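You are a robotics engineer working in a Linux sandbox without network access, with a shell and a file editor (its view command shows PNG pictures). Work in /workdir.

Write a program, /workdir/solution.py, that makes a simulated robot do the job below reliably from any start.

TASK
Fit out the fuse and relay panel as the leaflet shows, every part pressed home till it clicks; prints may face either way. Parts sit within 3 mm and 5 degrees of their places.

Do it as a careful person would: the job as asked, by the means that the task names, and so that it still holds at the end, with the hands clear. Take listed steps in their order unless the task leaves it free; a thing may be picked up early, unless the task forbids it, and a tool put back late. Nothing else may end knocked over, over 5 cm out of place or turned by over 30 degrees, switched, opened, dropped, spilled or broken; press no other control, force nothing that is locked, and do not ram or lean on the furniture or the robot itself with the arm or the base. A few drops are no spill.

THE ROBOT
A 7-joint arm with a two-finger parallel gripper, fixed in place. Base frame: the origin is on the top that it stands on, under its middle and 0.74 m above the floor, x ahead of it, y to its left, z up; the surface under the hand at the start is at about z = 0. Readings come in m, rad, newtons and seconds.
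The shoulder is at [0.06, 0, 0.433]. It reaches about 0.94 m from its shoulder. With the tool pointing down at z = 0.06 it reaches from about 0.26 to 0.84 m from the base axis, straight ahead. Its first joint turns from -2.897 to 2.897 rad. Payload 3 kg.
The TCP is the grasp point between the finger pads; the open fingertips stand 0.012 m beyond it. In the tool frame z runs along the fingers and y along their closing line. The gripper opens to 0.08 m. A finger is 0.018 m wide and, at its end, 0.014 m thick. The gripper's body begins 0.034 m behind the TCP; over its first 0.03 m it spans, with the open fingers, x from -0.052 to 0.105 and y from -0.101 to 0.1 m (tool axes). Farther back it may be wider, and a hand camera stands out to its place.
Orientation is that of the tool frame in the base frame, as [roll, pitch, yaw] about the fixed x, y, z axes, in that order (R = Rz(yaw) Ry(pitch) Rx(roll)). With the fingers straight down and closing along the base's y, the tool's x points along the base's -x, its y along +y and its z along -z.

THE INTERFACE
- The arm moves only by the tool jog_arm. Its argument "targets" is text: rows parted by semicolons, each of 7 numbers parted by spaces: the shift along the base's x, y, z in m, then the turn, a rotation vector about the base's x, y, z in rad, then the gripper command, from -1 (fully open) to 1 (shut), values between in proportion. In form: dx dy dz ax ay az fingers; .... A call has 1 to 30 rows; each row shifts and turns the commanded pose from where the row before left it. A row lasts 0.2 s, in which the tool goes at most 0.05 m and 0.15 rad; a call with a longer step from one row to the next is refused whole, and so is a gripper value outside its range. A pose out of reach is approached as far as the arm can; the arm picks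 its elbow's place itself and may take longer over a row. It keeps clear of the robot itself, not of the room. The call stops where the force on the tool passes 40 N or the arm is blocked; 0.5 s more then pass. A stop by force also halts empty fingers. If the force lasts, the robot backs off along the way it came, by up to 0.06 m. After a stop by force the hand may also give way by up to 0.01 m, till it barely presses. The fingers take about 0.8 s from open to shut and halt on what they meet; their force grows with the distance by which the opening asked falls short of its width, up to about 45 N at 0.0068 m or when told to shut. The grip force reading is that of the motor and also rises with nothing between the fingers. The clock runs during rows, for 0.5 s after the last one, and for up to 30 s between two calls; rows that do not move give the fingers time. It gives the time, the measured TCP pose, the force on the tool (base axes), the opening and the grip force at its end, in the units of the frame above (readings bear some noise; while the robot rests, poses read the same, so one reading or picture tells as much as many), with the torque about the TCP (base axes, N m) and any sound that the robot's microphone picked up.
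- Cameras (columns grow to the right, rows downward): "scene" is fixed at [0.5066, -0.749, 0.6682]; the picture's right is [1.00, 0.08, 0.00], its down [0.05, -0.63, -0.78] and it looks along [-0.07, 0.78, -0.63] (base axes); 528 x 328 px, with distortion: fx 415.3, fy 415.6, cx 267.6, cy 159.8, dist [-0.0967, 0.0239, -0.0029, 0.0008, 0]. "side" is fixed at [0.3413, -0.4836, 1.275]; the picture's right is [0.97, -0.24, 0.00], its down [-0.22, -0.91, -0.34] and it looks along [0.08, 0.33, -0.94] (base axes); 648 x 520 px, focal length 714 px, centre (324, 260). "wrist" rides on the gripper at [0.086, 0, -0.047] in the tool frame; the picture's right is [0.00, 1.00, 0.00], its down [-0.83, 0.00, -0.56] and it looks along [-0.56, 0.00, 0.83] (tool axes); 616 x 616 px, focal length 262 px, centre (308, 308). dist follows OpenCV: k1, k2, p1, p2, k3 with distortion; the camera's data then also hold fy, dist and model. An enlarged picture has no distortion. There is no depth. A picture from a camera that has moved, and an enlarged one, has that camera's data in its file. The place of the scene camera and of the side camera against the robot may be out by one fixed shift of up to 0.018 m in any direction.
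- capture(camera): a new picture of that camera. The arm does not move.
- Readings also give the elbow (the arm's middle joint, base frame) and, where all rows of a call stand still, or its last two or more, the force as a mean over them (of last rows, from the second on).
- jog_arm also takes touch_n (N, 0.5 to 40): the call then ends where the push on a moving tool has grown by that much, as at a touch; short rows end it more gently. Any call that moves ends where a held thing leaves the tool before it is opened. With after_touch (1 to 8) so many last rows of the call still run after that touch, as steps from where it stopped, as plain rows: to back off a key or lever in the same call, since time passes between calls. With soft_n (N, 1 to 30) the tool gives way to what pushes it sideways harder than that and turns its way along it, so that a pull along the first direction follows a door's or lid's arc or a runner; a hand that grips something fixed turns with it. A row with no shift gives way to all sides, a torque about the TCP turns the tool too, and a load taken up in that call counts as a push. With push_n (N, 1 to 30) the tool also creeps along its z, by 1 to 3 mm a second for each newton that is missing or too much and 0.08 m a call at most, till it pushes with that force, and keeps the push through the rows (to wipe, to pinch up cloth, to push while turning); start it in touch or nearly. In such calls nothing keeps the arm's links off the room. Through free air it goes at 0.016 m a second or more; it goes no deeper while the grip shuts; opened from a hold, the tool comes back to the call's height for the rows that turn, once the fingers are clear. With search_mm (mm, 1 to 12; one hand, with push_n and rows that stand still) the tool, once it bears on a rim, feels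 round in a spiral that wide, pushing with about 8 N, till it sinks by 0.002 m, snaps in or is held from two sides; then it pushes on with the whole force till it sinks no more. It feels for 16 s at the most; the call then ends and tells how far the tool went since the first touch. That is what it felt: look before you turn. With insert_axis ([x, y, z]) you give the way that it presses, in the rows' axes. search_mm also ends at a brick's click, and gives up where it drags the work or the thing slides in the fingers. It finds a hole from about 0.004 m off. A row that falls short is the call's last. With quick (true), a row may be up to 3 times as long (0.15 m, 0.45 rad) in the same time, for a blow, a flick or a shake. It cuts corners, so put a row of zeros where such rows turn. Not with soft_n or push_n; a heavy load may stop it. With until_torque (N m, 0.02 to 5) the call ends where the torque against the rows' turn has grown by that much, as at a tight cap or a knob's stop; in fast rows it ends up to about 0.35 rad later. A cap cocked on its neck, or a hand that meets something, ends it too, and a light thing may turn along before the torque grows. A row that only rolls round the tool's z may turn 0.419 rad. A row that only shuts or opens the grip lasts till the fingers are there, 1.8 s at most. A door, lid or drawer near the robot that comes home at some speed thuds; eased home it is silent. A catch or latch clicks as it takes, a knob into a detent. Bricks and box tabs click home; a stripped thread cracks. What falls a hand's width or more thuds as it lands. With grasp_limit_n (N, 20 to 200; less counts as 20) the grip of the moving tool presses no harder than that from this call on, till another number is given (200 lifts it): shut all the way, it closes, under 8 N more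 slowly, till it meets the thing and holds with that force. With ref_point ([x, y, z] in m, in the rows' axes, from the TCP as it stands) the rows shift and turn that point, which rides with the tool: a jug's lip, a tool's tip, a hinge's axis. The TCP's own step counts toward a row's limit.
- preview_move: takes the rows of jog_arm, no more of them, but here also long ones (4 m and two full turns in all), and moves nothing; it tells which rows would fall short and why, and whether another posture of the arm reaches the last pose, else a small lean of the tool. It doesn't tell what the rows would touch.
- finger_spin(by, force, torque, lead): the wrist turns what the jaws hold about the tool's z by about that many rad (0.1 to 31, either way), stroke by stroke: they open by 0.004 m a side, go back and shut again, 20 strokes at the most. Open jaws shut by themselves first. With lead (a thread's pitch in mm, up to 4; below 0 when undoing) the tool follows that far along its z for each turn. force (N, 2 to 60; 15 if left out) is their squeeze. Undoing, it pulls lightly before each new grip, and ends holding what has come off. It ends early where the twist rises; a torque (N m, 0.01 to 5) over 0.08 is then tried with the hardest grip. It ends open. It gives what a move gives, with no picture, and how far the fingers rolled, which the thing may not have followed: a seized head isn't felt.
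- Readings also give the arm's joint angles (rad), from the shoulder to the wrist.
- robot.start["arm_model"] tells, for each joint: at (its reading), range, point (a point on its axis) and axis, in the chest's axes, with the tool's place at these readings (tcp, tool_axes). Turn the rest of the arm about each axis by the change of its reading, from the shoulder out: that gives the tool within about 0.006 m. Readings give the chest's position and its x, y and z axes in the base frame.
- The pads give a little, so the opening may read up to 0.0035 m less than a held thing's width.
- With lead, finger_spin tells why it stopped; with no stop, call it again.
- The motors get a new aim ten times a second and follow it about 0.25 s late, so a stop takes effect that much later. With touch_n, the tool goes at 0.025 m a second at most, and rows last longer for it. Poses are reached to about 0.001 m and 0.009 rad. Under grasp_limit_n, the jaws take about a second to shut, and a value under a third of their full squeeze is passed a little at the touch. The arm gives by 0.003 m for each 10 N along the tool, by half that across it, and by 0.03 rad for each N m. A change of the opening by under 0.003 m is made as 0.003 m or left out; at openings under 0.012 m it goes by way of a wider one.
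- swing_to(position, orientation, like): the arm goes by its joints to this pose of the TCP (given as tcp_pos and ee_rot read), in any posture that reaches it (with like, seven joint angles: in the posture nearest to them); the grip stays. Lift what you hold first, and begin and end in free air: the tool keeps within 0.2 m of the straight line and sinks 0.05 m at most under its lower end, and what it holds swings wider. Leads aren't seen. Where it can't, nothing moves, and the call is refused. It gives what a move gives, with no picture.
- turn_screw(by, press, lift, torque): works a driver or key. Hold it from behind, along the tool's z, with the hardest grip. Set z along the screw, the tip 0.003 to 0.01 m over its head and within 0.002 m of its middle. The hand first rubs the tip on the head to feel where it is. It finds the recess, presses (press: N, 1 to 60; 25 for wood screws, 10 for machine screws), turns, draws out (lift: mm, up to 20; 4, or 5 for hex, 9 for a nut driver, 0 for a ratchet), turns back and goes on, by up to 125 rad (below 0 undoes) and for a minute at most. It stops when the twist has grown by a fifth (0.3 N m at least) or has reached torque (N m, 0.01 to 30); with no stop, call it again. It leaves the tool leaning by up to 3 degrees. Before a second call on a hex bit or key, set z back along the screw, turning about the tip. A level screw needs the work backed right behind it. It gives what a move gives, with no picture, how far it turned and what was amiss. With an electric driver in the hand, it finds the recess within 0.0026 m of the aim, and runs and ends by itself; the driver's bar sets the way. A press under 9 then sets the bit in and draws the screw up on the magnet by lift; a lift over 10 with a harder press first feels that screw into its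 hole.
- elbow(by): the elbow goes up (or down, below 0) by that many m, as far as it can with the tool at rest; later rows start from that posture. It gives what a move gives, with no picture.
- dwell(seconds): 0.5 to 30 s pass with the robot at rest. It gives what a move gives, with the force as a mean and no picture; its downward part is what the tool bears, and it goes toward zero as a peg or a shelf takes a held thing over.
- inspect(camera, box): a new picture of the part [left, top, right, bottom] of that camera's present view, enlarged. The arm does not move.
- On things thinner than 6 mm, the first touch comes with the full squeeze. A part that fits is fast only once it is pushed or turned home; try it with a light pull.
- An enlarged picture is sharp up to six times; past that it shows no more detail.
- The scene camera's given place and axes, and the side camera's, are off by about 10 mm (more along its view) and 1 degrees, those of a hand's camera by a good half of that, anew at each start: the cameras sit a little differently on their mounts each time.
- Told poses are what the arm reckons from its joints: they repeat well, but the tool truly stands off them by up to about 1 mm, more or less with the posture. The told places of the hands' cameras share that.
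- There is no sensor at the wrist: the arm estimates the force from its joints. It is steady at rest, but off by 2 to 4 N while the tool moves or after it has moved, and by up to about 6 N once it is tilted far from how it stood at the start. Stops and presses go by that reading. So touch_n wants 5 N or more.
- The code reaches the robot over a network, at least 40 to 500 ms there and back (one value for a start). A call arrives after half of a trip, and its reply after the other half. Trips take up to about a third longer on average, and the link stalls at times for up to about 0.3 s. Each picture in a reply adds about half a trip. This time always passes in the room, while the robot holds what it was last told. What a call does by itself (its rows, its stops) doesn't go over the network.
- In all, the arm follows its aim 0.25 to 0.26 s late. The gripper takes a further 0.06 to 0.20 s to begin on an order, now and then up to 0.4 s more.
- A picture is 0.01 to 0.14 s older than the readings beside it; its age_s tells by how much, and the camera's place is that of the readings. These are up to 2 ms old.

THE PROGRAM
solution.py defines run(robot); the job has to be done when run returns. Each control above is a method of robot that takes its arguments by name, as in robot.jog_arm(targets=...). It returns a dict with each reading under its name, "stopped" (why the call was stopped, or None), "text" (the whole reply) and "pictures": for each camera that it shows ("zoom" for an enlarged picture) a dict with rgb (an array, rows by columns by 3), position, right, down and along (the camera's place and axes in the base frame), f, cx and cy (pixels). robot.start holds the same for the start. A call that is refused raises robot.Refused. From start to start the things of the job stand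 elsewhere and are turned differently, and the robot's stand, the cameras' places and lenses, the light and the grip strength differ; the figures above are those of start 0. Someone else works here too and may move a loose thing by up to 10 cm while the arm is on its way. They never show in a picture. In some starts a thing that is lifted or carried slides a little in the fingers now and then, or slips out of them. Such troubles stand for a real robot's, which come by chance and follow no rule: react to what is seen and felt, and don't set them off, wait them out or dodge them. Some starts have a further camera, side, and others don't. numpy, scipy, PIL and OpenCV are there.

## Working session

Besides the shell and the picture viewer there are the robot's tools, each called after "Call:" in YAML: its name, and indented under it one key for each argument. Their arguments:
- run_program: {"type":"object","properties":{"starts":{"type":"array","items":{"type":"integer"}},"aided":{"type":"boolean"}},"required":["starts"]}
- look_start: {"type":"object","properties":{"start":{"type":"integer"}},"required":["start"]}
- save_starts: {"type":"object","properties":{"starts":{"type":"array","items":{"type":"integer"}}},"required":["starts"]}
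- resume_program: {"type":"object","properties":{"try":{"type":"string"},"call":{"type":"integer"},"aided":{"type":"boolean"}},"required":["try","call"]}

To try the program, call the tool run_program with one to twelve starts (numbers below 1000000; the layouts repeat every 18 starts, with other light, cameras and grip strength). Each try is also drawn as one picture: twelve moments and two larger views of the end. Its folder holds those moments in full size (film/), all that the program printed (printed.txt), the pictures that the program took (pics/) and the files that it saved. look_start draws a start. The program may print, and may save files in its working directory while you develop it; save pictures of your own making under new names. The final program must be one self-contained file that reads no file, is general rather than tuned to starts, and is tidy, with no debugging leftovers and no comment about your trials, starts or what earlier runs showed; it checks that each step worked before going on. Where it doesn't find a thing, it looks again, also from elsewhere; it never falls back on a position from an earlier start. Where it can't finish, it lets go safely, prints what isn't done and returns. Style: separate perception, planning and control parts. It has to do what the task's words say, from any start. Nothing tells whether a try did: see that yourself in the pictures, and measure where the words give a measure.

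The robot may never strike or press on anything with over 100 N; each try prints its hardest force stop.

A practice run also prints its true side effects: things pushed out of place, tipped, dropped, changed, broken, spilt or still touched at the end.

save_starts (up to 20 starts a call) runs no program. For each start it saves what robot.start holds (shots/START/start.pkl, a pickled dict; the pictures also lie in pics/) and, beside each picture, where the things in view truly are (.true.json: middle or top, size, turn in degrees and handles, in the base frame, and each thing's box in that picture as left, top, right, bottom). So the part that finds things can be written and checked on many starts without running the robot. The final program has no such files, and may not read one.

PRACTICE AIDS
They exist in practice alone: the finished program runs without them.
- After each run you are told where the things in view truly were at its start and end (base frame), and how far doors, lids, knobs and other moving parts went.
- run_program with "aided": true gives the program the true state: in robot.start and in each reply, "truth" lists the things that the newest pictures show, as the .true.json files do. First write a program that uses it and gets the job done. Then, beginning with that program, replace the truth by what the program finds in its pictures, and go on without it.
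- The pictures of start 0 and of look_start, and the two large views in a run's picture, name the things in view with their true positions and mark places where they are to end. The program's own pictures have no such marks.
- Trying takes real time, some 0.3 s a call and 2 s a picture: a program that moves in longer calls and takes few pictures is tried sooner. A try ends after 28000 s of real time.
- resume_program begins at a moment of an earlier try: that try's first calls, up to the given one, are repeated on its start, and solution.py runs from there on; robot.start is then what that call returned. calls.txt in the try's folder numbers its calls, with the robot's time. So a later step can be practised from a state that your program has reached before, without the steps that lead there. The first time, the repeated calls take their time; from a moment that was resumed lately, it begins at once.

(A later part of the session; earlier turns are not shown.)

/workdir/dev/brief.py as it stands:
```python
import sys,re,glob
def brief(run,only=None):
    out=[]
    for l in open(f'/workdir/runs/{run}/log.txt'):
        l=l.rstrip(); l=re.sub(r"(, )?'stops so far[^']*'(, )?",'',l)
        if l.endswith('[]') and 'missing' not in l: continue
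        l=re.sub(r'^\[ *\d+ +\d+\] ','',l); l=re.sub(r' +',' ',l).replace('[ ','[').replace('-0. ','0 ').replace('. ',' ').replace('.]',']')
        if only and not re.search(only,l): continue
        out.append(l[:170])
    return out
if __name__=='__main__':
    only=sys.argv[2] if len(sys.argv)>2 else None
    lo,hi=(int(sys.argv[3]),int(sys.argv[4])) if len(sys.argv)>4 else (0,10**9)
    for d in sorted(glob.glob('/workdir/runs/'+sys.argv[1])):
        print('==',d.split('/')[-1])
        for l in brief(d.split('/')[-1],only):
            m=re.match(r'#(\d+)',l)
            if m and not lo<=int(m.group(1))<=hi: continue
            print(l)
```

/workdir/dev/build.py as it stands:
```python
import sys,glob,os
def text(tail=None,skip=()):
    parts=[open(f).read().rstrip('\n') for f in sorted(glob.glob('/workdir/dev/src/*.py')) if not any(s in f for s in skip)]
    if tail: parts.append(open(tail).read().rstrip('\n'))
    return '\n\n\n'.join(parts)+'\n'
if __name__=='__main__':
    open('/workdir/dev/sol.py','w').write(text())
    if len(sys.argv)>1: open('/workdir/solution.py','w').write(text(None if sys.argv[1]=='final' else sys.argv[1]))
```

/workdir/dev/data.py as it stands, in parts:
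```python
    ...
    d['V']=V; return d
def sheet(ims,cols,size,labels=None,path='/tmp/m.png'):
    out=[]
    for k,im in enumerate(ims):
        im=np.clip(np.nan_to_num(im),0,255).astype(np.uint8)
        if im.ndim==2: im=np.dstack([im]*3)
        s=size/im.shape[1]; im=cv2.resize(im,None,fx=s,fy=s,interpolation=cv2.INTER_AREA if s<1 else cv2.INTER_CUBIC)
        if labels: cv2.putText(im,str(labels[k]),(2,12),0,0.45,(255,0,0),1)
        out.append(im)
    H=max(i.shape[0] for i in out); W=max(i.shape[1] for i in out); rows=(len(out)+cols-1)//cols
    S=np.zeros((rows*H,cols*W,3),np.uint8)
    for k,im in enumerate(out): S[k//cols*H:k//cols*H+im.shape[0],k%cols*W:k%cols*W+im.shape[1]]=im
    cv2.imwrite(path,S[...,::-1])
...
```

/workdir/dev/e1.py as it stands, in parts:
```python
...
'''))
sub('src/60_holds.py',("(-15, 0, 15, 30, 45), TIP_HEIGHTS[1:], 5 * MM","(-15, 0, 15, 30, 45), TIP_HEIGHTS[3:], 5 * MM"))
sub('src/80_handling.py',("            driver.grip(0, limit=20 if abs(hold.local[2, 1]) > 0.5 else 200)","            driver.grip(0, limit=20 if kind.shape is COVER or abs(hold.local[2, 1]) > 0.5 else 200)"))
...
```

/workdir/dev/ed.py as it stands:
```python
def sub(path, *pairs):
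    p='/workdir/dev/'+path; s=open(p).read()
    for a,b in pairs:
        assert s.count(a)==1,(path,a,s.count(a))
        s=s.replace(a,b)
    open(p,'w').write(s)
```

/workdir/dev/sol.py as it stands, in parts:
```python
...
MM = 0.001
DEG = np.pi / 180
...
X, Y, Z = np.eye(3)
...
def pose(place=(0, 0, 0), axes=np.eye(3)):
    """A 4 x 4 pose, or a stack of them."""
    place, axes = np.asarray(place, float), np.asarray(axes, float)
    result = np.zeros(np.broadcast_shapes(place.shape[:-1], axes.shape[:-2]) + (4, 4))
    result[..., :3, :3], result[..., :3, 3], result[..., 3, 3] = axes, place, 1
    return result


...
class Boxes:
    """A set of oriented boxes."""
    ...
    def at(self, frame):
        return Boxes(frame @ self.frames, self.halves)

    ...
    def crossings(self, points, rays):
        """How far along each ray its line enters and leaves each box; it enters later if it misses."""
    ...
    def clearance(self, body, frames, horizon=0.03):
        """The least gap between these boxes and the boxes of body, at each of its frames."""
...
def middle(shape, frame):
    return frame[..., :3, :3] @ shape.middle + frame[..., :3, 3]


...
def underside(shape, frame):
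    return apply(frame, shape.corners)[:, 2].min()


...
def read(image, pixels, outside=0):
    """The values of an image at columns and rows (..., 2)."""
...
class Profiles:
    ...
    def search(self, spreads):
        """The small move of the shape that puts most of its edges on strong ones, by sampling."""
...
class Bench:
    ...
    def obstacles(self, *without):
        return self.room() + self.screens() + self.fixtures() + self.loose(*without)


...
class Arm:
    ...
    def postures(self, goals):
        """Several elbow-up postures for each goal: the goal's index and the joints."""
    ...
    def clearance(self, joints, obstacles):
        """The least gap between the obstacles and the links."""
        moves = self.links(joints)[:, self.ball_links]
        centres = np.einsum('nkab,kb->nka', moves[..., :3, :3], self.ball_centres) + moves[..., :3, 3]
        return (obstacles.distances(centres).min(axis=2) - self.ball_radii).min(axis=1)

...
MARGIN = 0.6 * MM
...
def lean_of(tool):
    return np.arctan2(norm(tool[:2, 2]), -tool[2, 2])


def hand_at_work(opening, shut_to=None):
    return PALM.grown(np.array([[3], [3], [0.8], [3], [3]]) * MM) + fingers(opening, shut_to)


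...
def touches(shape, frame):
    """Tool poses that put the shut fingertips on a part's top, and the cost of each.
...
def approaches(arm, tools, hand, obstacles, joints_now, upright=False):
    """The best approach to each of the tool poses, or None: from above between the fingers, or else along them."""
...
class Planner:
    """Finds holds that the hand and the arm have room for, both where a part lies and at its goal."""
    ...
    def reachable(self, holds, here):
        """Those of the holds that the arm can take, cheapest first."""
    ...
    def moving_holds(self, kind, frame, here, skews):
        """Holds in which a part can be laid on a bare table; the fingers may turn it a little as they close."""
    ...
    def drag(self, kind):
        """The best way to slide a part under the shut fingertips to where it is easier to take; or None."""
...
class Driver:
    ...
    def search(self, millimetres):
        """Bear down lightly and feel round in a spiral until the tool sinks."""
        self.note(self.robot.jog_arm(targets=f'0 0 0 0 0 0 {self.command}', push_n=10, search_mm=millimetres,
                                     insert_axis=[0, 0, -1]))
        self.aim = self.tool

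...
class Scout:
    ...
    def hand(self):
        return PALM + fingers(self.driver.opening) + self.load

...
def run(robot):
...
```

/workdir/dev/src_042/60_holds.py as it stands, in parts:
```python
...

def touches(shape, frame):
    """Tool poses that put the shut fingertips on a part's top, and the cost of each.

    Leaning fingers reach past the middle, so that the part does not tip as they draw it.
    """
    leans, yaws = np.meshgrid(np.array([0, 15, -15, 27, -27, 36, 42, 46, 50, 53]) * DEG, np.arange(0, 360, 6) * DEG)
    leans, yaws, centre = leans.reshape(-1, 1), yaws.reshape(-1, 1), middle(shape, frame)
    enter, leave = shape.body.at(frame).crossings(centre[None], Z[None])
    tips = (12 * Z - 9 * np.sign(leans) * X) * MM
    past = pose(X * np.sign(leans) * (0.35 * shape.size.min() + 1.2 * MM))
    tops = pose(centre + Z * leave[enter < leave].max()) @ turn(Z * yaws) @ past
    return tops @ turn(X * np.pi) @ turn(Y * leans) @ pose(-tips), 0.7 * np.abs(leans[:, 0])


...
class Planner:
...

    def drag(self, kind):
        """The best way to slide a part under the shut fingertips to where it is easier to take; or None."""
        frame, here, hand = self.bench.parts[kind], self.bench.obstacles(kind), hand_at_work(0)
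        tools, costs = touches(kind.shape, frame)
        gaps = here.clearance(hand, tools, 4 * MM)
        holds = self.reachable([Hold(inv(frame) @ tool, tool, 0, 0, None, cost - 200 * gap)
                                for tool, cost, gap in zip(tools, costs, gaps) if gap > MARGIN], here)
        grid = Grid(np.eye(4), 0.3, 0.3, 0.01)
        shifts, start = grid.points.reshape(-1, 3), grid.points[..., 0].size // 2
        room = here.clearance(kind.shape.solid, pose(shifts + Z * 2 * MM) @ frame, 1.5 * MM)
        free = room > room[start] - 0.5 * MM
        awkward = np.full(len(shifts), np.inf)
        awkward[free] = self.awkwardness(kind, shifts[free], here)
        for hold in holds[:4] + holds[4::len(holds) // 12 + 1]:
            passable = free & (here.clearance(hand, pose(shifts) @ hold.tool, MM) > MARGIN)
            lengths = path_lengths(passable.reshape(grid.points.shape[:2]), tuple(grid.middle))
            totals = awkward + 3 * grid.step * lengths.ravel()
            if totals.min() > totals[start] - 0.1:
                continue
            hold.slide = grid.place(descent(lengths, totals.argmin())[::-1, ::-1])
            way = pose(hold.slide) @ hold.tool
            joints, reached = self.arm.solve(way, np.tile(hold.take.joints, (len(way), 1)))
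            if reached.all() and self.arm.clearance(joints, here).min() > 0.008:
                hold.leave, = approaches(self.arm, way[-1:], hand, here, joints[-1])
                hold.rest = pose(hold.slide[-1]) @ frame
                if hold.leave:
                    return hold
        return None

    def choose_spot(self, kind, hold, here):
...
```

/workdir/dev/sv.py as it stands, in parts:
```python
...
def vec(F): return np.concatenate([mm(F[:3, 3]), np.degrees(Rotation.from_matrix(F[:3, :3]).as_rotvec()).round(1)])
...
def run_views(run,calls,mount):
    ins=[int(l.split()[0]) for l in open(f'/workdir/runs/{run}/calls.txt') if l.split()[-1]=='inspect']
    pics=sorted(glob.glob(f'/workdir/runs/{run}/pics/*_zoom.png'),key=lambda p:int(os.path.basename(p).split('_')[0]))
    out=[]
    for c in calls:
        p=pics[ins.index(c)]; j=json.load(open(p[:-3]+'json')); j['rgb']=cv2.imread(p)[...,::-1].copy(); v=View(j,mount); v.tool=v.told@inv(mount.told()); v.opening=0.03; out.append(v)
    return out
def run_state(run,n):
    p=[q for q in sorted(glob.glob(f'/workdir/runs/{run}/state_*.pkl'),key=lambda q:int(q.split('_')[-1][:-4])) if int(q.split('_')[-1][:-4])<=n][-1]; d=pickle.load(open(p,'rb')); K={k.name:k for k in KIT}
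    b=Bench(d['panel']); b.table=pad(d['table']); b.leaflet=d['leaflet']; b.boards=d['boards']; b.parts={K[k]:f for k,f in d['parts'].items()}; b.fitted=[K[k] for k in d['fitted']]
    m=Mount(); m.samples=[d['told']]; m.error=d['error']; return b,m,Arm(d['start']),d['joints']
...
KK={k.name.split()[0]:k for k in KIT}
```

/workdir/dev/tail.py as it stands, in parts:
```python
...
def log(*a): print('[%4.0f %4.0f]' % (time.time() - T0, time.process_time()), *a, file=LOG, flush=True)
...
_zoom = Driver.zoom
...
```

```bash
cd /workdir/dev; cat > t_m.py <<'E'
from sv import *
def pic(run,c):
    ins=[int(l.split()[0]) for l in open(f'/workdir/runs/{run}/calls.txt') if l.split()[-1]=='inspect']
    pics=sorted(glob.glob(f'/workdir/runs/{run}/pics/*_zoom.png'),key=lambda p:int(os.path.basename(p).split('_')[0]))
    c=[i for i in ins if i<=c][-1]
    im=cv2.resize(cv2.imread(pics[ins.index(c)]),(400,400)); cv2.putText(im,f'{run[-4:]} #{c}',(5,20),0,0.6,(0,255,255),2); return im
L=[('042_start1054',400),('042_start1054',395),('042_start1049',599),('042_start1049',596),('042_start1051',343),('042_start1051',347),('042_start1051',537),('042_start1051',557),('042_start1057',518),('042_start1057',524),('042_start1057',587),('042_start1051',325)]
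ims=[pic(*a) for a in L]
cv2.imwrite('/tmp/m.png',np.vstack([np.hstack(ims[i:i+4]) for i in range(0,12,4)]))
E
OMP_NUM_THREADS=1 python3 t_m.py
```

```text
(no output)
```

View /tmp/m.png

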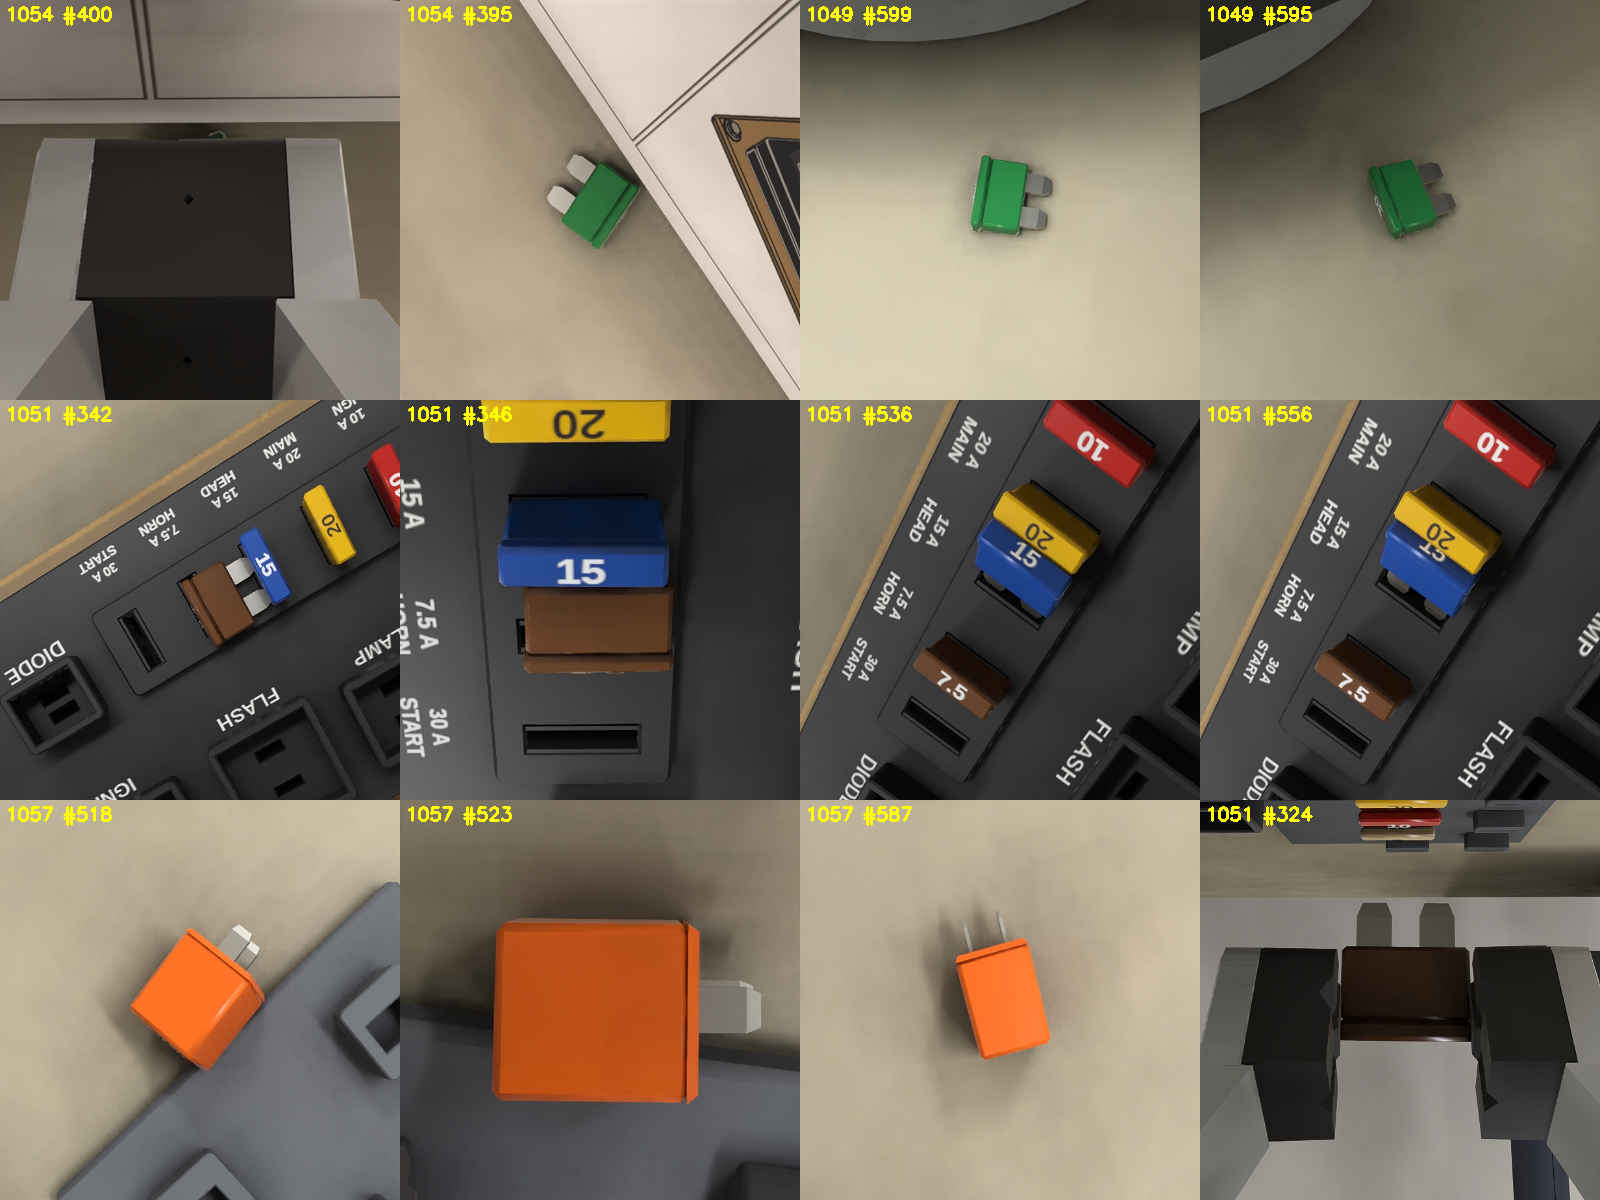

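```bash
cd /workdir/dev; cat > t_far.py <<'E'
from sv import *
def dragwhy(run,n,name):
    b,m,arm,q=run_state(run,n)
    k=KK[name]; F=b.parts[k]; print(run,middle(k.shape,F))
    here=b.obstacles(k); hand=hand_at_work(0)
    tools,costs=touches(k.shape,F)
    gaps=here.clearance(hand,tools,4*MM); ok=gaps>MARGIN
    leans=np.array([lean_of(t) for t in tools])/DEG
    idx,j=arm.postures(tools); cl=arm.clearance(j,here)
    for L in np.unique(leans.round()):
        s=np.flatnonzero(leans.round()==L)
        print(L,'free',ok[s].sum(),'reach',len(set(idx)&set(s)),'both',len(set(idx)&set(s[ok[s]])),'armclear',len(set(idx[cl>0.008])&set(s[ok[s]])),'bestgap %.1f'%(gaps[s].max()*1000))
    if ok.any():
        ws=approaches(arm,tools[ok],hand,here,q); print([ (round(lean_of(w.tool)/DEG),round(w.cost,1)) for w in ws if w])
    s=np.flatnonzero(leans>49)
    for h in range(len(hand)):
        g=here.clearance(hand[h:h+1],tools[s],30*MM); print('hand',h,(g>MARGIN).sum(),end='; ')
    print(); print('drag',Planner(arm,b,q).drag(k))
dragwhy('042_start1049',599,'30')
dragwhy('042_start1054',1197,'30')
b,m,arm,q=run_state('042_start1051',566); k=KK['15']; F=b.parts[k]; P=Planner(arm,b,q); here=b.obstacles(k)
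print(vec(inv(b.panel)@F), underside(k.shape,F))
for sk in (0,15,30):
    hs=P.moving_holds(k,F,here,{sk,-sk}); print(sk,len(hs),len(P.reachable(hs,here)))
hs=P.moving_holds(k,F,Boxes(),{0}); print(len(hs))
E
OMP_NUM_THREADS=1 python3 t_far.py; cat t_ent.py | head -30
```

```text
042_start1049 [0.156 0.024 0.001]
0.0 free 0 reach 60 both 0 armclear 0 bestgap -36.4
15.0 free 0 reach 92 both 0 armclear 0 bestgap -39.7
27.0 free 0 reach 116 both 0 armclear 0 bestgap -25.9
36.0 free 0 reach 60 both 0 armclear 0 bestgap -39.4
42.0 free 0 reach 60 both 0 armclear 0 bestgap -28.3
46.0 free 0 reach 60 both 0 armclear 0 bestgap -20.6
50.0 free 0 reach 60 both 0 armclear 0 bestgap -12.8
53.0 free 0 reach 60 both 0 armclear 0 bestgap -6.8
hand 0 10; hand 1 6; hand 2 54; hand 3 5; hand 4 34; hand 5 120; hand 6 120; hand 7 120; hand 8 112; hand 9 120; hand 10 120; hand 11 120; hand 12 112; 
drag None
042_start1054 [0.503 0.489 0.003]
0.0 free 0 reach 60 both 0 armclear 0 bestgap -9.9
15.0 free 0 reach 120 both 0 armclear 0 bestgap -6.5
27.0 free 0 reach 120 both 0 armclear 0 bestgap -9.8
36.0 free 0 reach 51 both 0 armclear 0 bestgap -1.1
42.0 free 1 reach 45 both 1 armclear 0 bestgap 0.6
46.0 free 3 reach 43 both 3 armclear 0 bestgap 1.8
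50.0 free 3 reach 38 both 3 armclear 0 bestgap 1.8
53.0 free 0 reach 36 both 0 armclear 0 bestgap -2.2
[]
hand 0 18; hand 1 6; hand 2 20; hand 3 120; hand 4 91; hand 5 74; hand 6 88; hand 7 76; hand 8 69; hand 9 74; hand 10 89; hand 11 76; hand 12 69; 
drag None
[-21.4 -22.   41.9  44.1 -43.6 -82.6] 0.03789218290715584
0 14 14
15 25 25
30 0 0
22
import glob,re,sys
import numpy as np
rows=[]
for d in sorted(glob.glob('/workdir/runs/03[6-9]*')+glob.glob('/workdir/runs/04*')):
    try: L=open(d+'/log.txt').read().splitlines()
    except: continue
    kind=None
    for i,l in enumerate(L):
        m=re.search(r'#\d+ take (.*) FIT',l)
        if m: kind=m.group(1)
        if '  enter ' in l:
            items=re.findall(r'([!S]?)\[([^\]]*)\] F(-?\d+)(c*)',l)
            res=next((('DONE' if 'DONE' in x else x.split('TROUBLE')[1][-18:]) for x in L[i:i+8] if 'DONE' in x or 'TROUBLE' in x),'?')
            rows.append((d[-12:],kind,[(a,np.array(b.split(),float),int(f),c) for a,b,f,c in items],res))
print(len(rows))
for grp,test in (('fuse',lambda k:k.endswith('A fuse')),('block',lambda k:'relay' in k or 'unit' in k or 'diode' in k),('bung',lambda k:'bung' in k),('cover',lambda k:'cover' in k)):
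    R=[r for r in rows if test(r[1])]
    S=[r for r in R if len(r[2])>1]
    print('==',grp,len(R),'searched',len(S),'fail',sum(r[3]!='DONE' for r in R))
    print(' first left of searched',np.sort([r[2][0][1][2] for r in S]))
    for r in R:
        if r[3]!='DONE' or len(r[2])>1 and (r[2][0][1][2]<2.6 or np.abs(r[2][-1][1][:2]).max()>2.8): print('  ',r[0],r[1],' '.join('%s%s F%d%s'%(a,b,f,c) for a,b,f,c in r[2]),r[3])
```

```bash
cd /workdir/dev; cat src/70_driver.py; sed -n 1,125p src/30_view.py | grep -n -A14 'def tones\|def hide'; sed -n '/^class Boxes/,$p' src/10_geometry.py
```

```text
# ======================================================================================
# Control: the robot's calls
# ======================================================================================

class Trouble(Exception):
    """A step did not work out."""


class Miss(Trouble):
    """The hand did not get hold of a part."""


class Driver:
    """Moves the robot and keeps its latest readings."""

    def __init__(self, robot):
        self.robot = robot
        self.mount = Mount()
        self.command = -1.0
        self.clicks = 0
        self.note(robot.start)
        self.aim = self.tool
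        self.mount.note(self.tool, View(robot.start['pictures']['wrist']).told)

    def note(self, reply):
        self.reply = reply
        self.tool = pose(reply['tcp_pos'], Rotation.from_euler('xyz', reply['ee_rot']).as_matrix())
        self.joints = np.array(reply['joint angles'])
        self.opening = reply['grip_width']
        heard = [line for line in reply['text'].splitlines() if line.startswith('heard')]
        self.clicks += any('snap' in line or 'click' in line for line in heard)

    def swing(self, goal, joints):
        """Go by the joints to a pose; tells whether the arm took the order."""
        angles = Rotation.from_matrix(goal[:3, :3]).as_euler('xyz')
        try:
            self.note(self.robot.swing_to(position=goal[:3, 3].tolist(), orientation=angles.tolist(),
                                          like=joints.tolist()))
        except self.robot.Refused:
            return False
        if not self.settle(goal):
            raise Trouble('a swing was stopped')
        return True

    def follow(self, *legs, **options):
        """Go straight from goal to goal, each given with its longest step a row; tells whether the tool got there."""
        rows, start = [], self.aim
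        for goal, step in legs:
            shift, spin = difference(goal, start)
            count = int(np.ceil(max(norm(shift) / step, norm(spin) / 0.1, 1)))
            rows += [' '.join(f'{value:.6f}' for value in (*shift / count, *spin / count, self.command))] * count
            start = goal
        for done in range(0, len(rows), 30):
            self.note(self.robot.jog_arm(targets=';'.join(rows[done:done + 30]), **options))
            if self.reply['stopped']:
                break
        return self.settle(start)

    def glide(self, goal, step=0.025, **options):
        return self.follow((goal, step), **options)

    def feel(self, near, goal, force):
        """Go to a pose near a goal and creep on; tells whether the tool met that force on the way."""
        return not self.follow((near, 5 * MM), (goal, 1.2 * MM), touch_n=force)

    def touch(self, near, goal):
        """Feel for a light touch; an early one is tried again, since the force reading wavers as the arm sets off."""
        met = self.feel(near, goal, 6)
        return self.feel(near, goal, 8) if met and self.tool[2, 3] > near[2, 3] - 2 * MM else met

    def withdraw(self, way):
        """Back out along an approach, slowly at first; go on after a stop."""
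        for _ in range(4):
            if self.follow((pose(way.back * 0.015) @ self.aim, 5 * MM), (way.hover, 0.025)):
                return

    def search(self, millimetres):
        """Bear down lightly and feel round in a spiral until the tool sinks."""
        self.note(self.robot.jog_arm(targets=f'0 0 0 0 0 0 {self.command}', push_n=10, search_mm=millimetres,
                                     insert_axis=[0, 0, -1]))
        self.aim = self.tool

    def settle(self, goal):
        arrived = not self.reply['stopped'] and 'out of reach' not in self.reply['text']
        self.aim = goal if arrived else self.tool
        return arrived

    def grip(self, opening, limit=200):
        command = float(np.clip(1 - opening / 0.04, -1, 1))
        if command != self.command:
            self.command = command
            self.glide(self.aim, grasp_limit_n=limit)

    def look(self):
        return self.wrist_view(self.robot.capture(camera='wrist')['pictures']['wrist'])

    def zoom(self, place, radius):
        """An enlarged picture of a ball round a place."""
        whole = View(self.robot.start['pictures']['wrist'], self.mount)
        whole.told = self.tool @ self.mount.told()
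        size = len(whole.rgb)
        local = apply(inv(whole.frame), place[None])[0]
        half = np.clip(whole.focal[0] * radius * norm(local) / local[2] ** 2, size / 12, size / 2)
        column, row = np.clip(whole.project(place), half, size - half)
        box = [int(column - half), int(row - half), int(column - half) + int(2 * half), int(row - half) + int(2 * half)]
        return self.wrist_view(self.robot.inspect(camera='wrist', box=box)['pictures']['zoom'])

    def wrist_view(self, picture):
        view = View(picture, self.mount)
        self.mount.note(self.tool, view.told)
        view.tool, view.opening = view.told @ inv(self.mount.told()), self.opening
        return view
78:    def tones(self, pixels, softness):
79-        """Log brightness and hue at pixels, after a blur of about so many of them; nan where unseen."""
80-        values = read(self.softened(int(np.clip(np.round(2 * np.log2(max(softness, 0.7))), -1, 6))), pixels)
81-        tones = np.log(values[..., :3] + np.float32(3)) @ TO_TONE
82-        tones[values[..., 3] < 255] = np.nan
83-        return tones
84-
85:    def hide(self, boxes):
86-        """From now on leave out what these boxes cover, and no more."""
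87-        rows, columns = np.indices(np.array(self.hidden.shape) // 6) * 6 + 3
88-        rays = self.rays(np.column_stack([columns.ravel(), rows.ravel()]))
89-        covered = ndimage.binary_dilation(boxes.block(self.eye + 0 * rays, rays).reshape(rows.shape))
90-        self.hidden = cv2.resize(covered.astype(np.uint8), self.hidden.shape[::-1]) > 0
91-        self.blurred = {}
92-
93-    def window(self, grid):
94-        """The rows and columns of a grid that the picture takes in, or None."""
95-        pixels = self.project(grid.points[::4, ::4])
96-        inside = np.all((pixels > 0) & (pixels < self.hidden.shape[::-1]), axis=2)
97-        if not inside.any():
98-            return None
99-        spans = (np.flatnonzero(inside.any(axis=axis)) * 4 for axis in (1, 0))
class Boxes:
    """A set of oriented boxes."""

    def __init__(self, frames=(), halves=()):
        self.frames = np.array(frames, float).reshape(-1, 4, 4)
        self.halves = np.array(halves, float).reshape(-1, 3)

    @classmethod
    def spanning(cls, *spans):
        """Boxes along the axes, each given as x0, x1, y0, y1, z0, z1 in millimetres."""
        spans = np.array(spans, float).reshape(-1, 3, 2) * MM
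        return cls(pose(spans.mean(2)), np.abs(spans[..., 1] - spans[..., 0]) / 2)

    def __add__(self, other):
        return Boxes(np.concatenate([self.frames, other.frames]),
                     np.concatenate([self.halves, other.halves]))

    def __getitem__(self, which):
        return Boxes(self.frames[which], self.halves[which])

    def __len__(self):
        return len(self.halves)

    def at(self, frame):
        return Boxes(frame @ self.frames, self.halves)

    def grown(self, margin):
        return Boxes(self.frames, self.halves + margin)

    def corners(self):
        return apply(self.frames, CORNERS * self.halves[:, None])

    def distances(self, points):
        """From each of the points (..., 3) to each box."""
        local = np.einsum('...i,mij->...mj', points, self.frames[:, :3, :3], optimize=True)
        local -= np.einsum('mi,mij->mj', self.frames[:, :3, 3], self.frames[:, :3, :3])
        return np.linalg.norm(np.maximum(np.abs(local) - self.halves, 0), axis=-1)

    def near(self, place, reach):
        return self[self.distances(place) < reach]

    def crossings(self, points, rays):
        """How far along each ray its line enters and leaves each box; it enters later if it misses."""
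        axes = self.frames[:, :3, :3].transpose(1, 0, 2).reshape(3, -1)
        local = (points @ axes).reshape(len(points), len(self), 3) - np.einsum(
            'mi,mij->mj', self.frames[:, :3, 3], self.frames[:, :3, :3])
        slope = 1 / ((rays @ axes).reshape(len(rays), len(self), 3) + 1e-12)
        middle, spread = -local * slope, self.halves * np.abs(slope)
        return (middle - spread).max(axis=2), (middle + spread).min(axis=2)

    def block(self, points, rays):
        """Which of the rays from the points meet a box."""
        enter, leave = self.crossings(points, rays)
        return np.any((enter < leave) & (leave > 0), axis=1)

    def clearance(self, body, frames, horizon=0.03):
        """The least gap between these boxes and the boxes of body, at each of its frames."""
        if len(frames) > 300:
            return np.concatenate([self.clearance(body, some, horizon) for some in np.array_split(frames, 2)])
        moved = frames[:, None] @ body.frames
        result = np.full(len(frames), horizon)
        radius = np.linalg.norm(body.halves, axis=1)
        n, k, m = np.nonzero(self.distances(moved[..., :3, 3]) - radius[:, None] < horizon)
        np.minimum.at(result, n, box_gaps(moved[n, k], body.halves[k], self.frames[m], self.halves[m]))
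        return result


def box_gaps(frame_a, half_a, frame_b, half_b):
    """The widest gap along a separating axis for pairs of boxes; below zero where they overlap."""
    back = np.swapaxes(frame_a[:, :3, :3], 1, 2)
    spin = back @ frame_b[:, :3, :3]
    shift = np.einsum('nij,nj->ni', back, frame_b[:, :3, 3] - frame_a[:, :3, 3])
    size = np.abs(spin)
    faces_a = np.abs(shift) - half_a - np.einsum('nij,nj->ni', size, half_b)
    faces_b = np.abs(np.einsum('ni,nij->nj', shift, spin)) - half_b - np.einsum('ni,nij->nj', half_a, size)
    one, two = [1, 2, 0], [2, 0, 1]
    edges = (np.abs(shift[:, two, None] * spin[:, one] - shift[:, one, None] * spin[:, two])
             - half_a[:, one, None] * size[:, two] - half_a[:, two, None] * size[:, one]
             - half_b[:, None, one] * size[:, :, two] - half_b[:, None, two] * size[:, :, one])
    sine = np.sqrt(np.maximum(1 - spin ** 2, 1e-12))
    edges = np.where(sine > 0.02, edges / sine, -1).reshape(-1, 9)
    return np.concatenate([faces_a, faces_b, edges], axis=1).max(axis=1)
```

```bash
cd /workdir/dev; python3 t_ent.py | sed -n '/== fuse/,/== block/p' | grep -v 'first left' | cut -c1-170 | tail -32; python3 brief.py '04*' 'pop' | grep -B1 pop | head -20; python3 brief.py '03[6-9]*' 'pop' | grep -B1 pop | head
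```

```text
== fuse 337 searched 37 fail 5
 3.8 3.9 4.  4.  4.  4.1 4.2 4.2 4.2 4.3 4.3 4.3 4.5 4.7 4.9 5.  5.2 5.5
 5.6]
   /037_start93 30 A fuse [-0.3 -0.6  1.4] F14 S[-0.2 -0.2 -1.4] F2c [-0.3 -0.2 -1.4] F8c DONE
   38_start1001 7.5 A fuse ![ 0.3 -0.9  1.7] F6 S[-0.6  0.4 -0.4] F1 [-0.6  0.4 -0.5] F10 DONE
   38_start1008 15 A fuse ![-1.5 -0.5  3.3] F2 S[-2.9  0.1 -0.5] F1 [-2.9  0.1 -0.6] F10 DONE
   39_start1020 7.5 A fuse ![-0.8  0.1  2.4] F4 S[-0.6  0.9  0.6] F1 [-0.7  0.8  0.2] F11 DONE
   40_start1028 15 A fuse ![0.6 0.  5.2] F4 S[-6.1 -0.  -0.2] F10 [-6.2  0.  -0.4] F18 DONE
   40_start1029 5 A fuse ![-0.5  0.3  1.5] F5 S[-4.8  0.5 -0.8] F7 [-4.9  0.5 -0.9] F13 se did not go home
   40_start1033 30 A fuse ![-0.3 -0.4  2.3] F4 S[-0.8  1.1  0.3] F3 [-0.9  1.   0. ] F12 DONE
   40_start1035 10 A fuse [-0.2 -0.9  1.3] F13 S[-0.1 -0.8  0. ] F1c [-0.3 -0.8 -0.1] F9c DONE
   41_start1042 15 A fuse ![-0.5 -0.1  2.3] F6 S[ 0.8  0.9 -0.9] F4 [ 0.8  0.9 -1. ] F13 DONE
   42_start1048 20 A fuse ![-1.6 -0.1  4. ] F2 S[-4.   1.2 -0.1] F2 [-4.1  1.2 -0.2] F10 DONE
   42_start1048 5 A fuse [-0.6  0.3  0.5] F13 se did not go home
   42_start1049 20 A fuse [-0.2 -0.5  0.6] F12 se did not go home
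   42_start1049 20 A fuse [0.1 0.  0.1] F13 se did not go home
   42_start1049 15 A fuse ![-0.1 -0.3  1.5] F4 S[-0.3  1.   1.5] F2 ![-0.4  0.9  1.9] F4 S[-1.2 -0.7  1.5] F3 ![-1.3 -0.7  1.7] F3 DONE
   42_start1051 7.5 A fuse ![-0.8  0.2  4. ] F0 S[-1.1 -3.5 -0.2] F8 [-1.1 -3.5 -0.2] F16 se did not go home
== block 283 searched 156 fail 4
== 040_start1029
#586 jog_arm ['heard: pop']
--
== 042_start1048
#234 jog_arm ['heard: pop']
== 042_start1049
#154 jog_arm ['heard: pop']
#185 jog_arm ['heard: pop']
--
== 042_start1051
#350 jog_arm ['heard: pop']
```

```bash
cd /workdir/dev; python3 - <<'E'
from ed import sub
sub('src/60_holds.py',('''    Leaning fingers reach past the middle, so that the part does not tip as they draw it.
    """
    leans, yaws = np.meshgrid(np.array([0, 15, -15, 27, -27, 36, 42, 46, 50, 53]) * DEG, np.arange(0, 360, 6) * DEG)
    leans, yaws, centre = leans.reshape(-1, 1), yaws.reshape(-1, 1), middle(shape, frame)
    enter, leave = shape.body.at(frame).crossings(centre[None], Z[None])
    tips = (12 * Z - 9 * np.sign(leans) * X) * MM
    past = pose(X * np.sign(leans) * (0.35 * shape.size.min() + 1.2 * MM))
''','''    Leaning fingers reach past the middle, so that the part does not tip as they draw it; short ones stop before it.
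    """
    leans, yaws = np.meshgrid(np.array([0, 15, -15, 27, -27, 36, 42, 46, 50, 53, 55]), np.arange(0, 360, 6))
    leans, yaws, centre = leans.reshape(-1, 1) * DEG, yaws.reshape(-1, 1) * DEG, middle(shape, frame)
    enter, leave = shape.body.at(frame).crossings(centre[None], Z[None])
    tips = (12 * Z - 9 * np.sign(leans) * X) * MM
    past = pose(X * np.sign(leans) * (-0.3 * np.median(shape.size) if short else 0.35 * shape.size.min() + 1.2 * MM))
'''),('def touches(shape, frame):','def touches(shape, frame, short):'),
('    def drag(self, kind):','    def drag(self, kind, short=False):'),
('touches(kind.shape, frame)','touches(kind.shape, frame, short)'),
('''                if hold.leave:
                    return hold
        return None
''','''                if hold.leave:
                    return hold
        return None if short else self.drag(kind, short=True)
'''))
E
python3 build.py; sed -i 's/touches(k.shape,F)/touches(k.shape,F,True)/; /^b,m,arm,q=run_state(.042_start1051/,$d' t_far.py; echo "dragwhy('042_start1057',587,'starter')" >> t_far.py; OMP_NUM_THREADS=1 python3 t_far.py | grep -v ' free 0 '
```

```text
042_start1049 [0.156 0.024 0.001]
55.0 free 3 reach 60 both 3 armclear 3 bestgap 0.8
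[(55, np.float64(0.6)), (55, np.float64(0.5)), (55, np.float64(0.5))]
hand 0 19; hand 1 13; hand 2 85; hand 3 3; hand 4 67; hand 5 180; hand 6 180; hand 7 180; hand 8 150; hand 9 180; hand 10 180; hand 11 180; hand 12 150; 
drag <sol.Hold object at 0x7f792f4c3ac0>
042_start1054 [0.503 0.489 0.003]
36.0 free 7 reach 49 both 7 armclear 7 bestgap 4.0
42.0 free 6 reach 43 both 6 armclear 0 bestgap 4.0
46.0 free 2 reach 41 both 2 armclear 0 bestgap 2.4
[(36, np.float64(0.4)), (36, np.float64(0.4)), (36, np.float64(0.2)), (36, np.float64(0.2)), (36, np.float64(0.2)), (36, np.float64(0.2)), (36, np.float64(0.1))]
hand 0 26; hand 1 2; hand 2 22; hand 3 180; hand 4 129; hand 5 105; hand 6 111; hand 7 106; hand 8 97; hand 9 105; hand 10 111; hand 11 106; hand 12 98; 
drag <sol.Hold object at 0x7f791a632830>
042_start1057 [0.835 0.398 0.012]
0.0 free 60 reach 0 both 0 armclear 0 bestgap 4.0
15.0 free 120 reach 0 both 0 armclear 0 bestgap 4.0
27.0 free 120 reach 0 both 0 armclear 0 bestgap 4.0
36.0 free 60 reach 0 both 0 armclear 0 bestgap 4.0
42.0 free 60 reach 0 both 0 armclear 0 bestgap 4.0
46.0 free 60 reach 0 both 0 armclear 0 bestgap 4.0
50.0 free 60 reach 0 both 0 armclear 0 bestgap 4.0
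53.0 free 60 reach 0 both 0 armclear 0 bestgap 4.0
55.0 free 60 reach 0 both 0 armclear 0 bestgap 4.0
[]
hand 0 180; hand 1 180; hand 2 180; hand 3 180; hand 4 180; hand 5 180; hand 6 180; hand 7 180; hand 8 180; hand 9 180; hand 10 180; hand 11 180; hand 12 180; 
drag None
```

```bash
cd /workdir/dev; python3 brief.py '042_start1048' '.' 205 262 | cut -c1-190; python3 brief.py '042_start1049' '.' 118 200 | cut -c1-190;  python3 brief.py '042_start1049' '.' 539 556 | cut -c1-190
```

```text
== 042_start1048
#205 enter [-0.6 0.3 0.5] F13
#217 press TROUBLE the 5 A fuse did not go home
#217 press 2.0 F19c 2.0 F17c 2.0 F17c 2.0 F17c 2.0 F17c
#227 examine 5 A fuse True 0.63 [-74.1 -22.2 43.8] [-0.03 0.1 0.99]
#227 take 5 A fuse move cost 3.1 lean 15->28 closing [-1 0 -0] [0 -0.9 16.6]
#231 sight 0.57 [-0.2 0.6 0 ] 1.2
#232 down 0.0 [0 0.1 -0.1 -0.2 0 0.2]
#234 jog_arm ['heard: pop']
#234 took 18.2 of 19.1
#240 set down [50 -160 2.3]
#247 examine 5 A fuse True 0.62 [43.2 -153.4 2.3] [0 1 0.04]
#247 take 5 A fuse FIT cost 3.0 lean 52->36 closing [1 0 0] [0 12.8 10.5]
#252 sight 0.77 [-1.4 -0.1 0 ] 0.1
#253 down 1.2 [-1.1 0.3 0.5 -0.1 -0.2 0.3]
#255 took 18.2 of 19.1
#259 panel [0.1 0.8 -0.2 0 0.1 0 ]
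#261 held False [0.4 -2.4 -0.5] [-1.2 -0.2 0 ]
#262 enter [-0.9 0.4 1 ] F11
end 968 334048
== 042_start1049
#118 took 18.3 of 19.1
#122 panel [1.3 -1.5 1 0 -0.1 -0.1]
#124 held False [0 -0.8 0.1] [-0.3 -0.1 0 ]
#125 enter [-0.2 -0.5 0.6] F12
#138 press TROUBLE the 20 A fuse did not go home
#138 press 2.2 F23c 2.2 F21c 2.2 F21c 2.2 F21c 2.2 F21c
#146 examine 20 A fuse True 0.51 [-34.5 -23.1 43.7] [0.02 -0.04 1 ]
#146 take 20 A fuse FIT cost 0.9 lean 2->1 closing [0 -1 -0] [0.7 0 14.4]
#151 sight 0.39 [-0.9 0.4 0 ] 2.2
#152 down 0.0 [0.4 0.2 -0.6 0.2 0 -0.2]
#154 jog_arm ['heard: pop']
#154 took 4.2 of 5.0
#156 panel [0.2 0.1 0.5 0 -0.1 0 ]
#158 enter [0.1 0 0.1] F13
#169 press TROUBLE the 20 A fuse did not go home
#169 press 2.1 F22c 2.1 F20c 2.1 F20c 2.1 F20c 2.1 F20c
#177 examine 20 A fuse True 0.58 [-34.6 -22.8 43.4] [-0.02 0 1 ]
#177 take 20 A fuse FIT cost 0.9 lean 0->1 closing [0 1 0] [-0.7 0 14.3]
#182 sight 0.57 [0.5 -0.5 0 ] 0.2
#183 down 0.0 [0 0.3 -1.1 0 -0.1 0.2]
#185 jog_arm ['heard: pop']
#185 took 4.2 of 5.0
#187 panel [1 -0.9 0.1 0 -0.1 -0.1]
#189 enter [-0.4 -0.4 0.3] F13
#196 DONE 20 A fuse
#196 press 1.8 F24c
end 1677 347672
== 042_start1049
#539 examine 30 A fuse True 0.56 [-277 -157.8 2.3] [0 1 0.04]
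#539 take 30 A fuse FIT cost 3.5 lean 50->38 closing [1 0 -0] [0 12.7 14.5]
#543 sight 0.90 [-0.3 0 0 ] 0.1
#544 down 2.2 [-0.4 -0.4 1.3 -0.4 0.1 0.1]
#546 took 18.0 of 19.1
#547 swing_to ['heard: thud', 'stopped: the held thing left the tool; the commanded pose is now the measured one']
#547 travel TROUBLE a swing was stopped
#554 examine 30 A fuse False 0.02 [-277.3 -157.8 2.3] [0 1 0.04]
end 1677 347672
```

```bash
cd /workdir/dev; cat > t_x.py <<'E'
exec(open('t_ent.py').read().split('print(len(rows))')[0])
for grp,test in (('fuse',lambda k:k.endswith('A fuse')),('block',lambda k:'relay' in k or 'unit' in k or 'diode' in k),('bung',lambda k:'bung' in k),('cover',lambda k:'cover' in k)):
    R=[r for r in rows if test(r[1]) and r[2]]
    print(grp,'y ok',np.sort([max(abs(i[1][1]) for i in r[2]) for r in R if r[3]=='DONE'])[-8:],'y bad',[max(abs(i[1][1]) for i in r[2]) for r in R if r[3]!='DONE'])
import collections
C=collections.defaultdict(list);N=collections.defaultdict(list)
for d in sorted(glob.glob('/workdir/runs/03[6-9]*')+glob.glob('/workdir/runs/04*')):
    try: L=open(d+'/log.txt').read().splitlines()
    except: continue
    for l in L:
        m=re.search(r'#\d+ take (.*) FIT',l)
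        if m: kind='fuse' if m.group(1).endswith('A fuse') else m.group(1)
        if re.search(r'#\d+  press [!\d-]',l):
            for s,v,f,c in re.findall(r'(!?)(-?[\d.]+) F(-?\d+)(c*)',l): (C if c else N)[kind].append(float(v))
for k in C: print(k,'clicked',np.sort(C[k])[[0,len(C[k])//2,-3,-2,-1]],'not',np.sort(N[k])[-12:])
E
python3 t_x.py
```

```text
fuse y ok [1.6 1.6 1.6 1.7 1.7 1.8 1.8 2.7] y bad [np.float64(0.5), np.float64(0.3), np.float64(0.5), np.float64(0.0), np.float64(3.5)]
block y ok [1.4 1.5 1.6 1.6 1.8 1.8 1.8 1.9] y bad [np.float64(0.6), np.float64(1.3), np.float64(1.1), np.float64(0.3)]
bung y ok [0.8 0.8 0.8 0.9 1.  1.  1.3 2. ] y bad [np.float64(0.7)]
cover y ok [0.7 0.7 0.7 0.7 0.8 0.9 0.9 1.2] y bad [np.float64(1.0), np.float64(0.9), np.float64(0.8), np.float64(0.4), np.float64(1.1), np.float64(0.6)]
fuse clicked [-3.4  0.6  2.2  2.2  2.2] not [-5.7 -5.5]
fuse cover clicked [-1.6 -0.2  0.3  0.3  1. ] not [3.8 3.8 3.8 3.9 3.9 3.9 3.9 3.9 3.9 4.1 4.2 4.4]
starter relay clicked [-2.  -0.6  0.   0.6  1.2] not [5.6 5.6 5.6 5.8 9.8]
lamp relay clicked [-1.6 -0.6  0.   0.7  1.1] not [11.6 12.7 12.7 12.8 13.1]
flasher unit clicked [-1.7 -0.5  0.1  0.7  1.1] not [0.  0.1 0.2 0.3 0.5 0.5 0.5 0.6 0.6 0.7 0.8 6.6]
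ignition unit clicked [-1.7 -0.4  0.1  0.8  1.1] not [0.6 0.6 0.6 0.6 0.6 0.7 0.8 0.8 0.8 0.8 1.  1.1]
diode block clicked [-2.  -0.5  0.1  0.8  1. ] not [-0.4 -0.3 -0.2  0.3  0.5  0.6  0.7  9.   9.1  9.3  9.3  9.5]
test port bung clicked [-2.3 -0.9 -0.3  0.3  0.7] not [-5.3]
```

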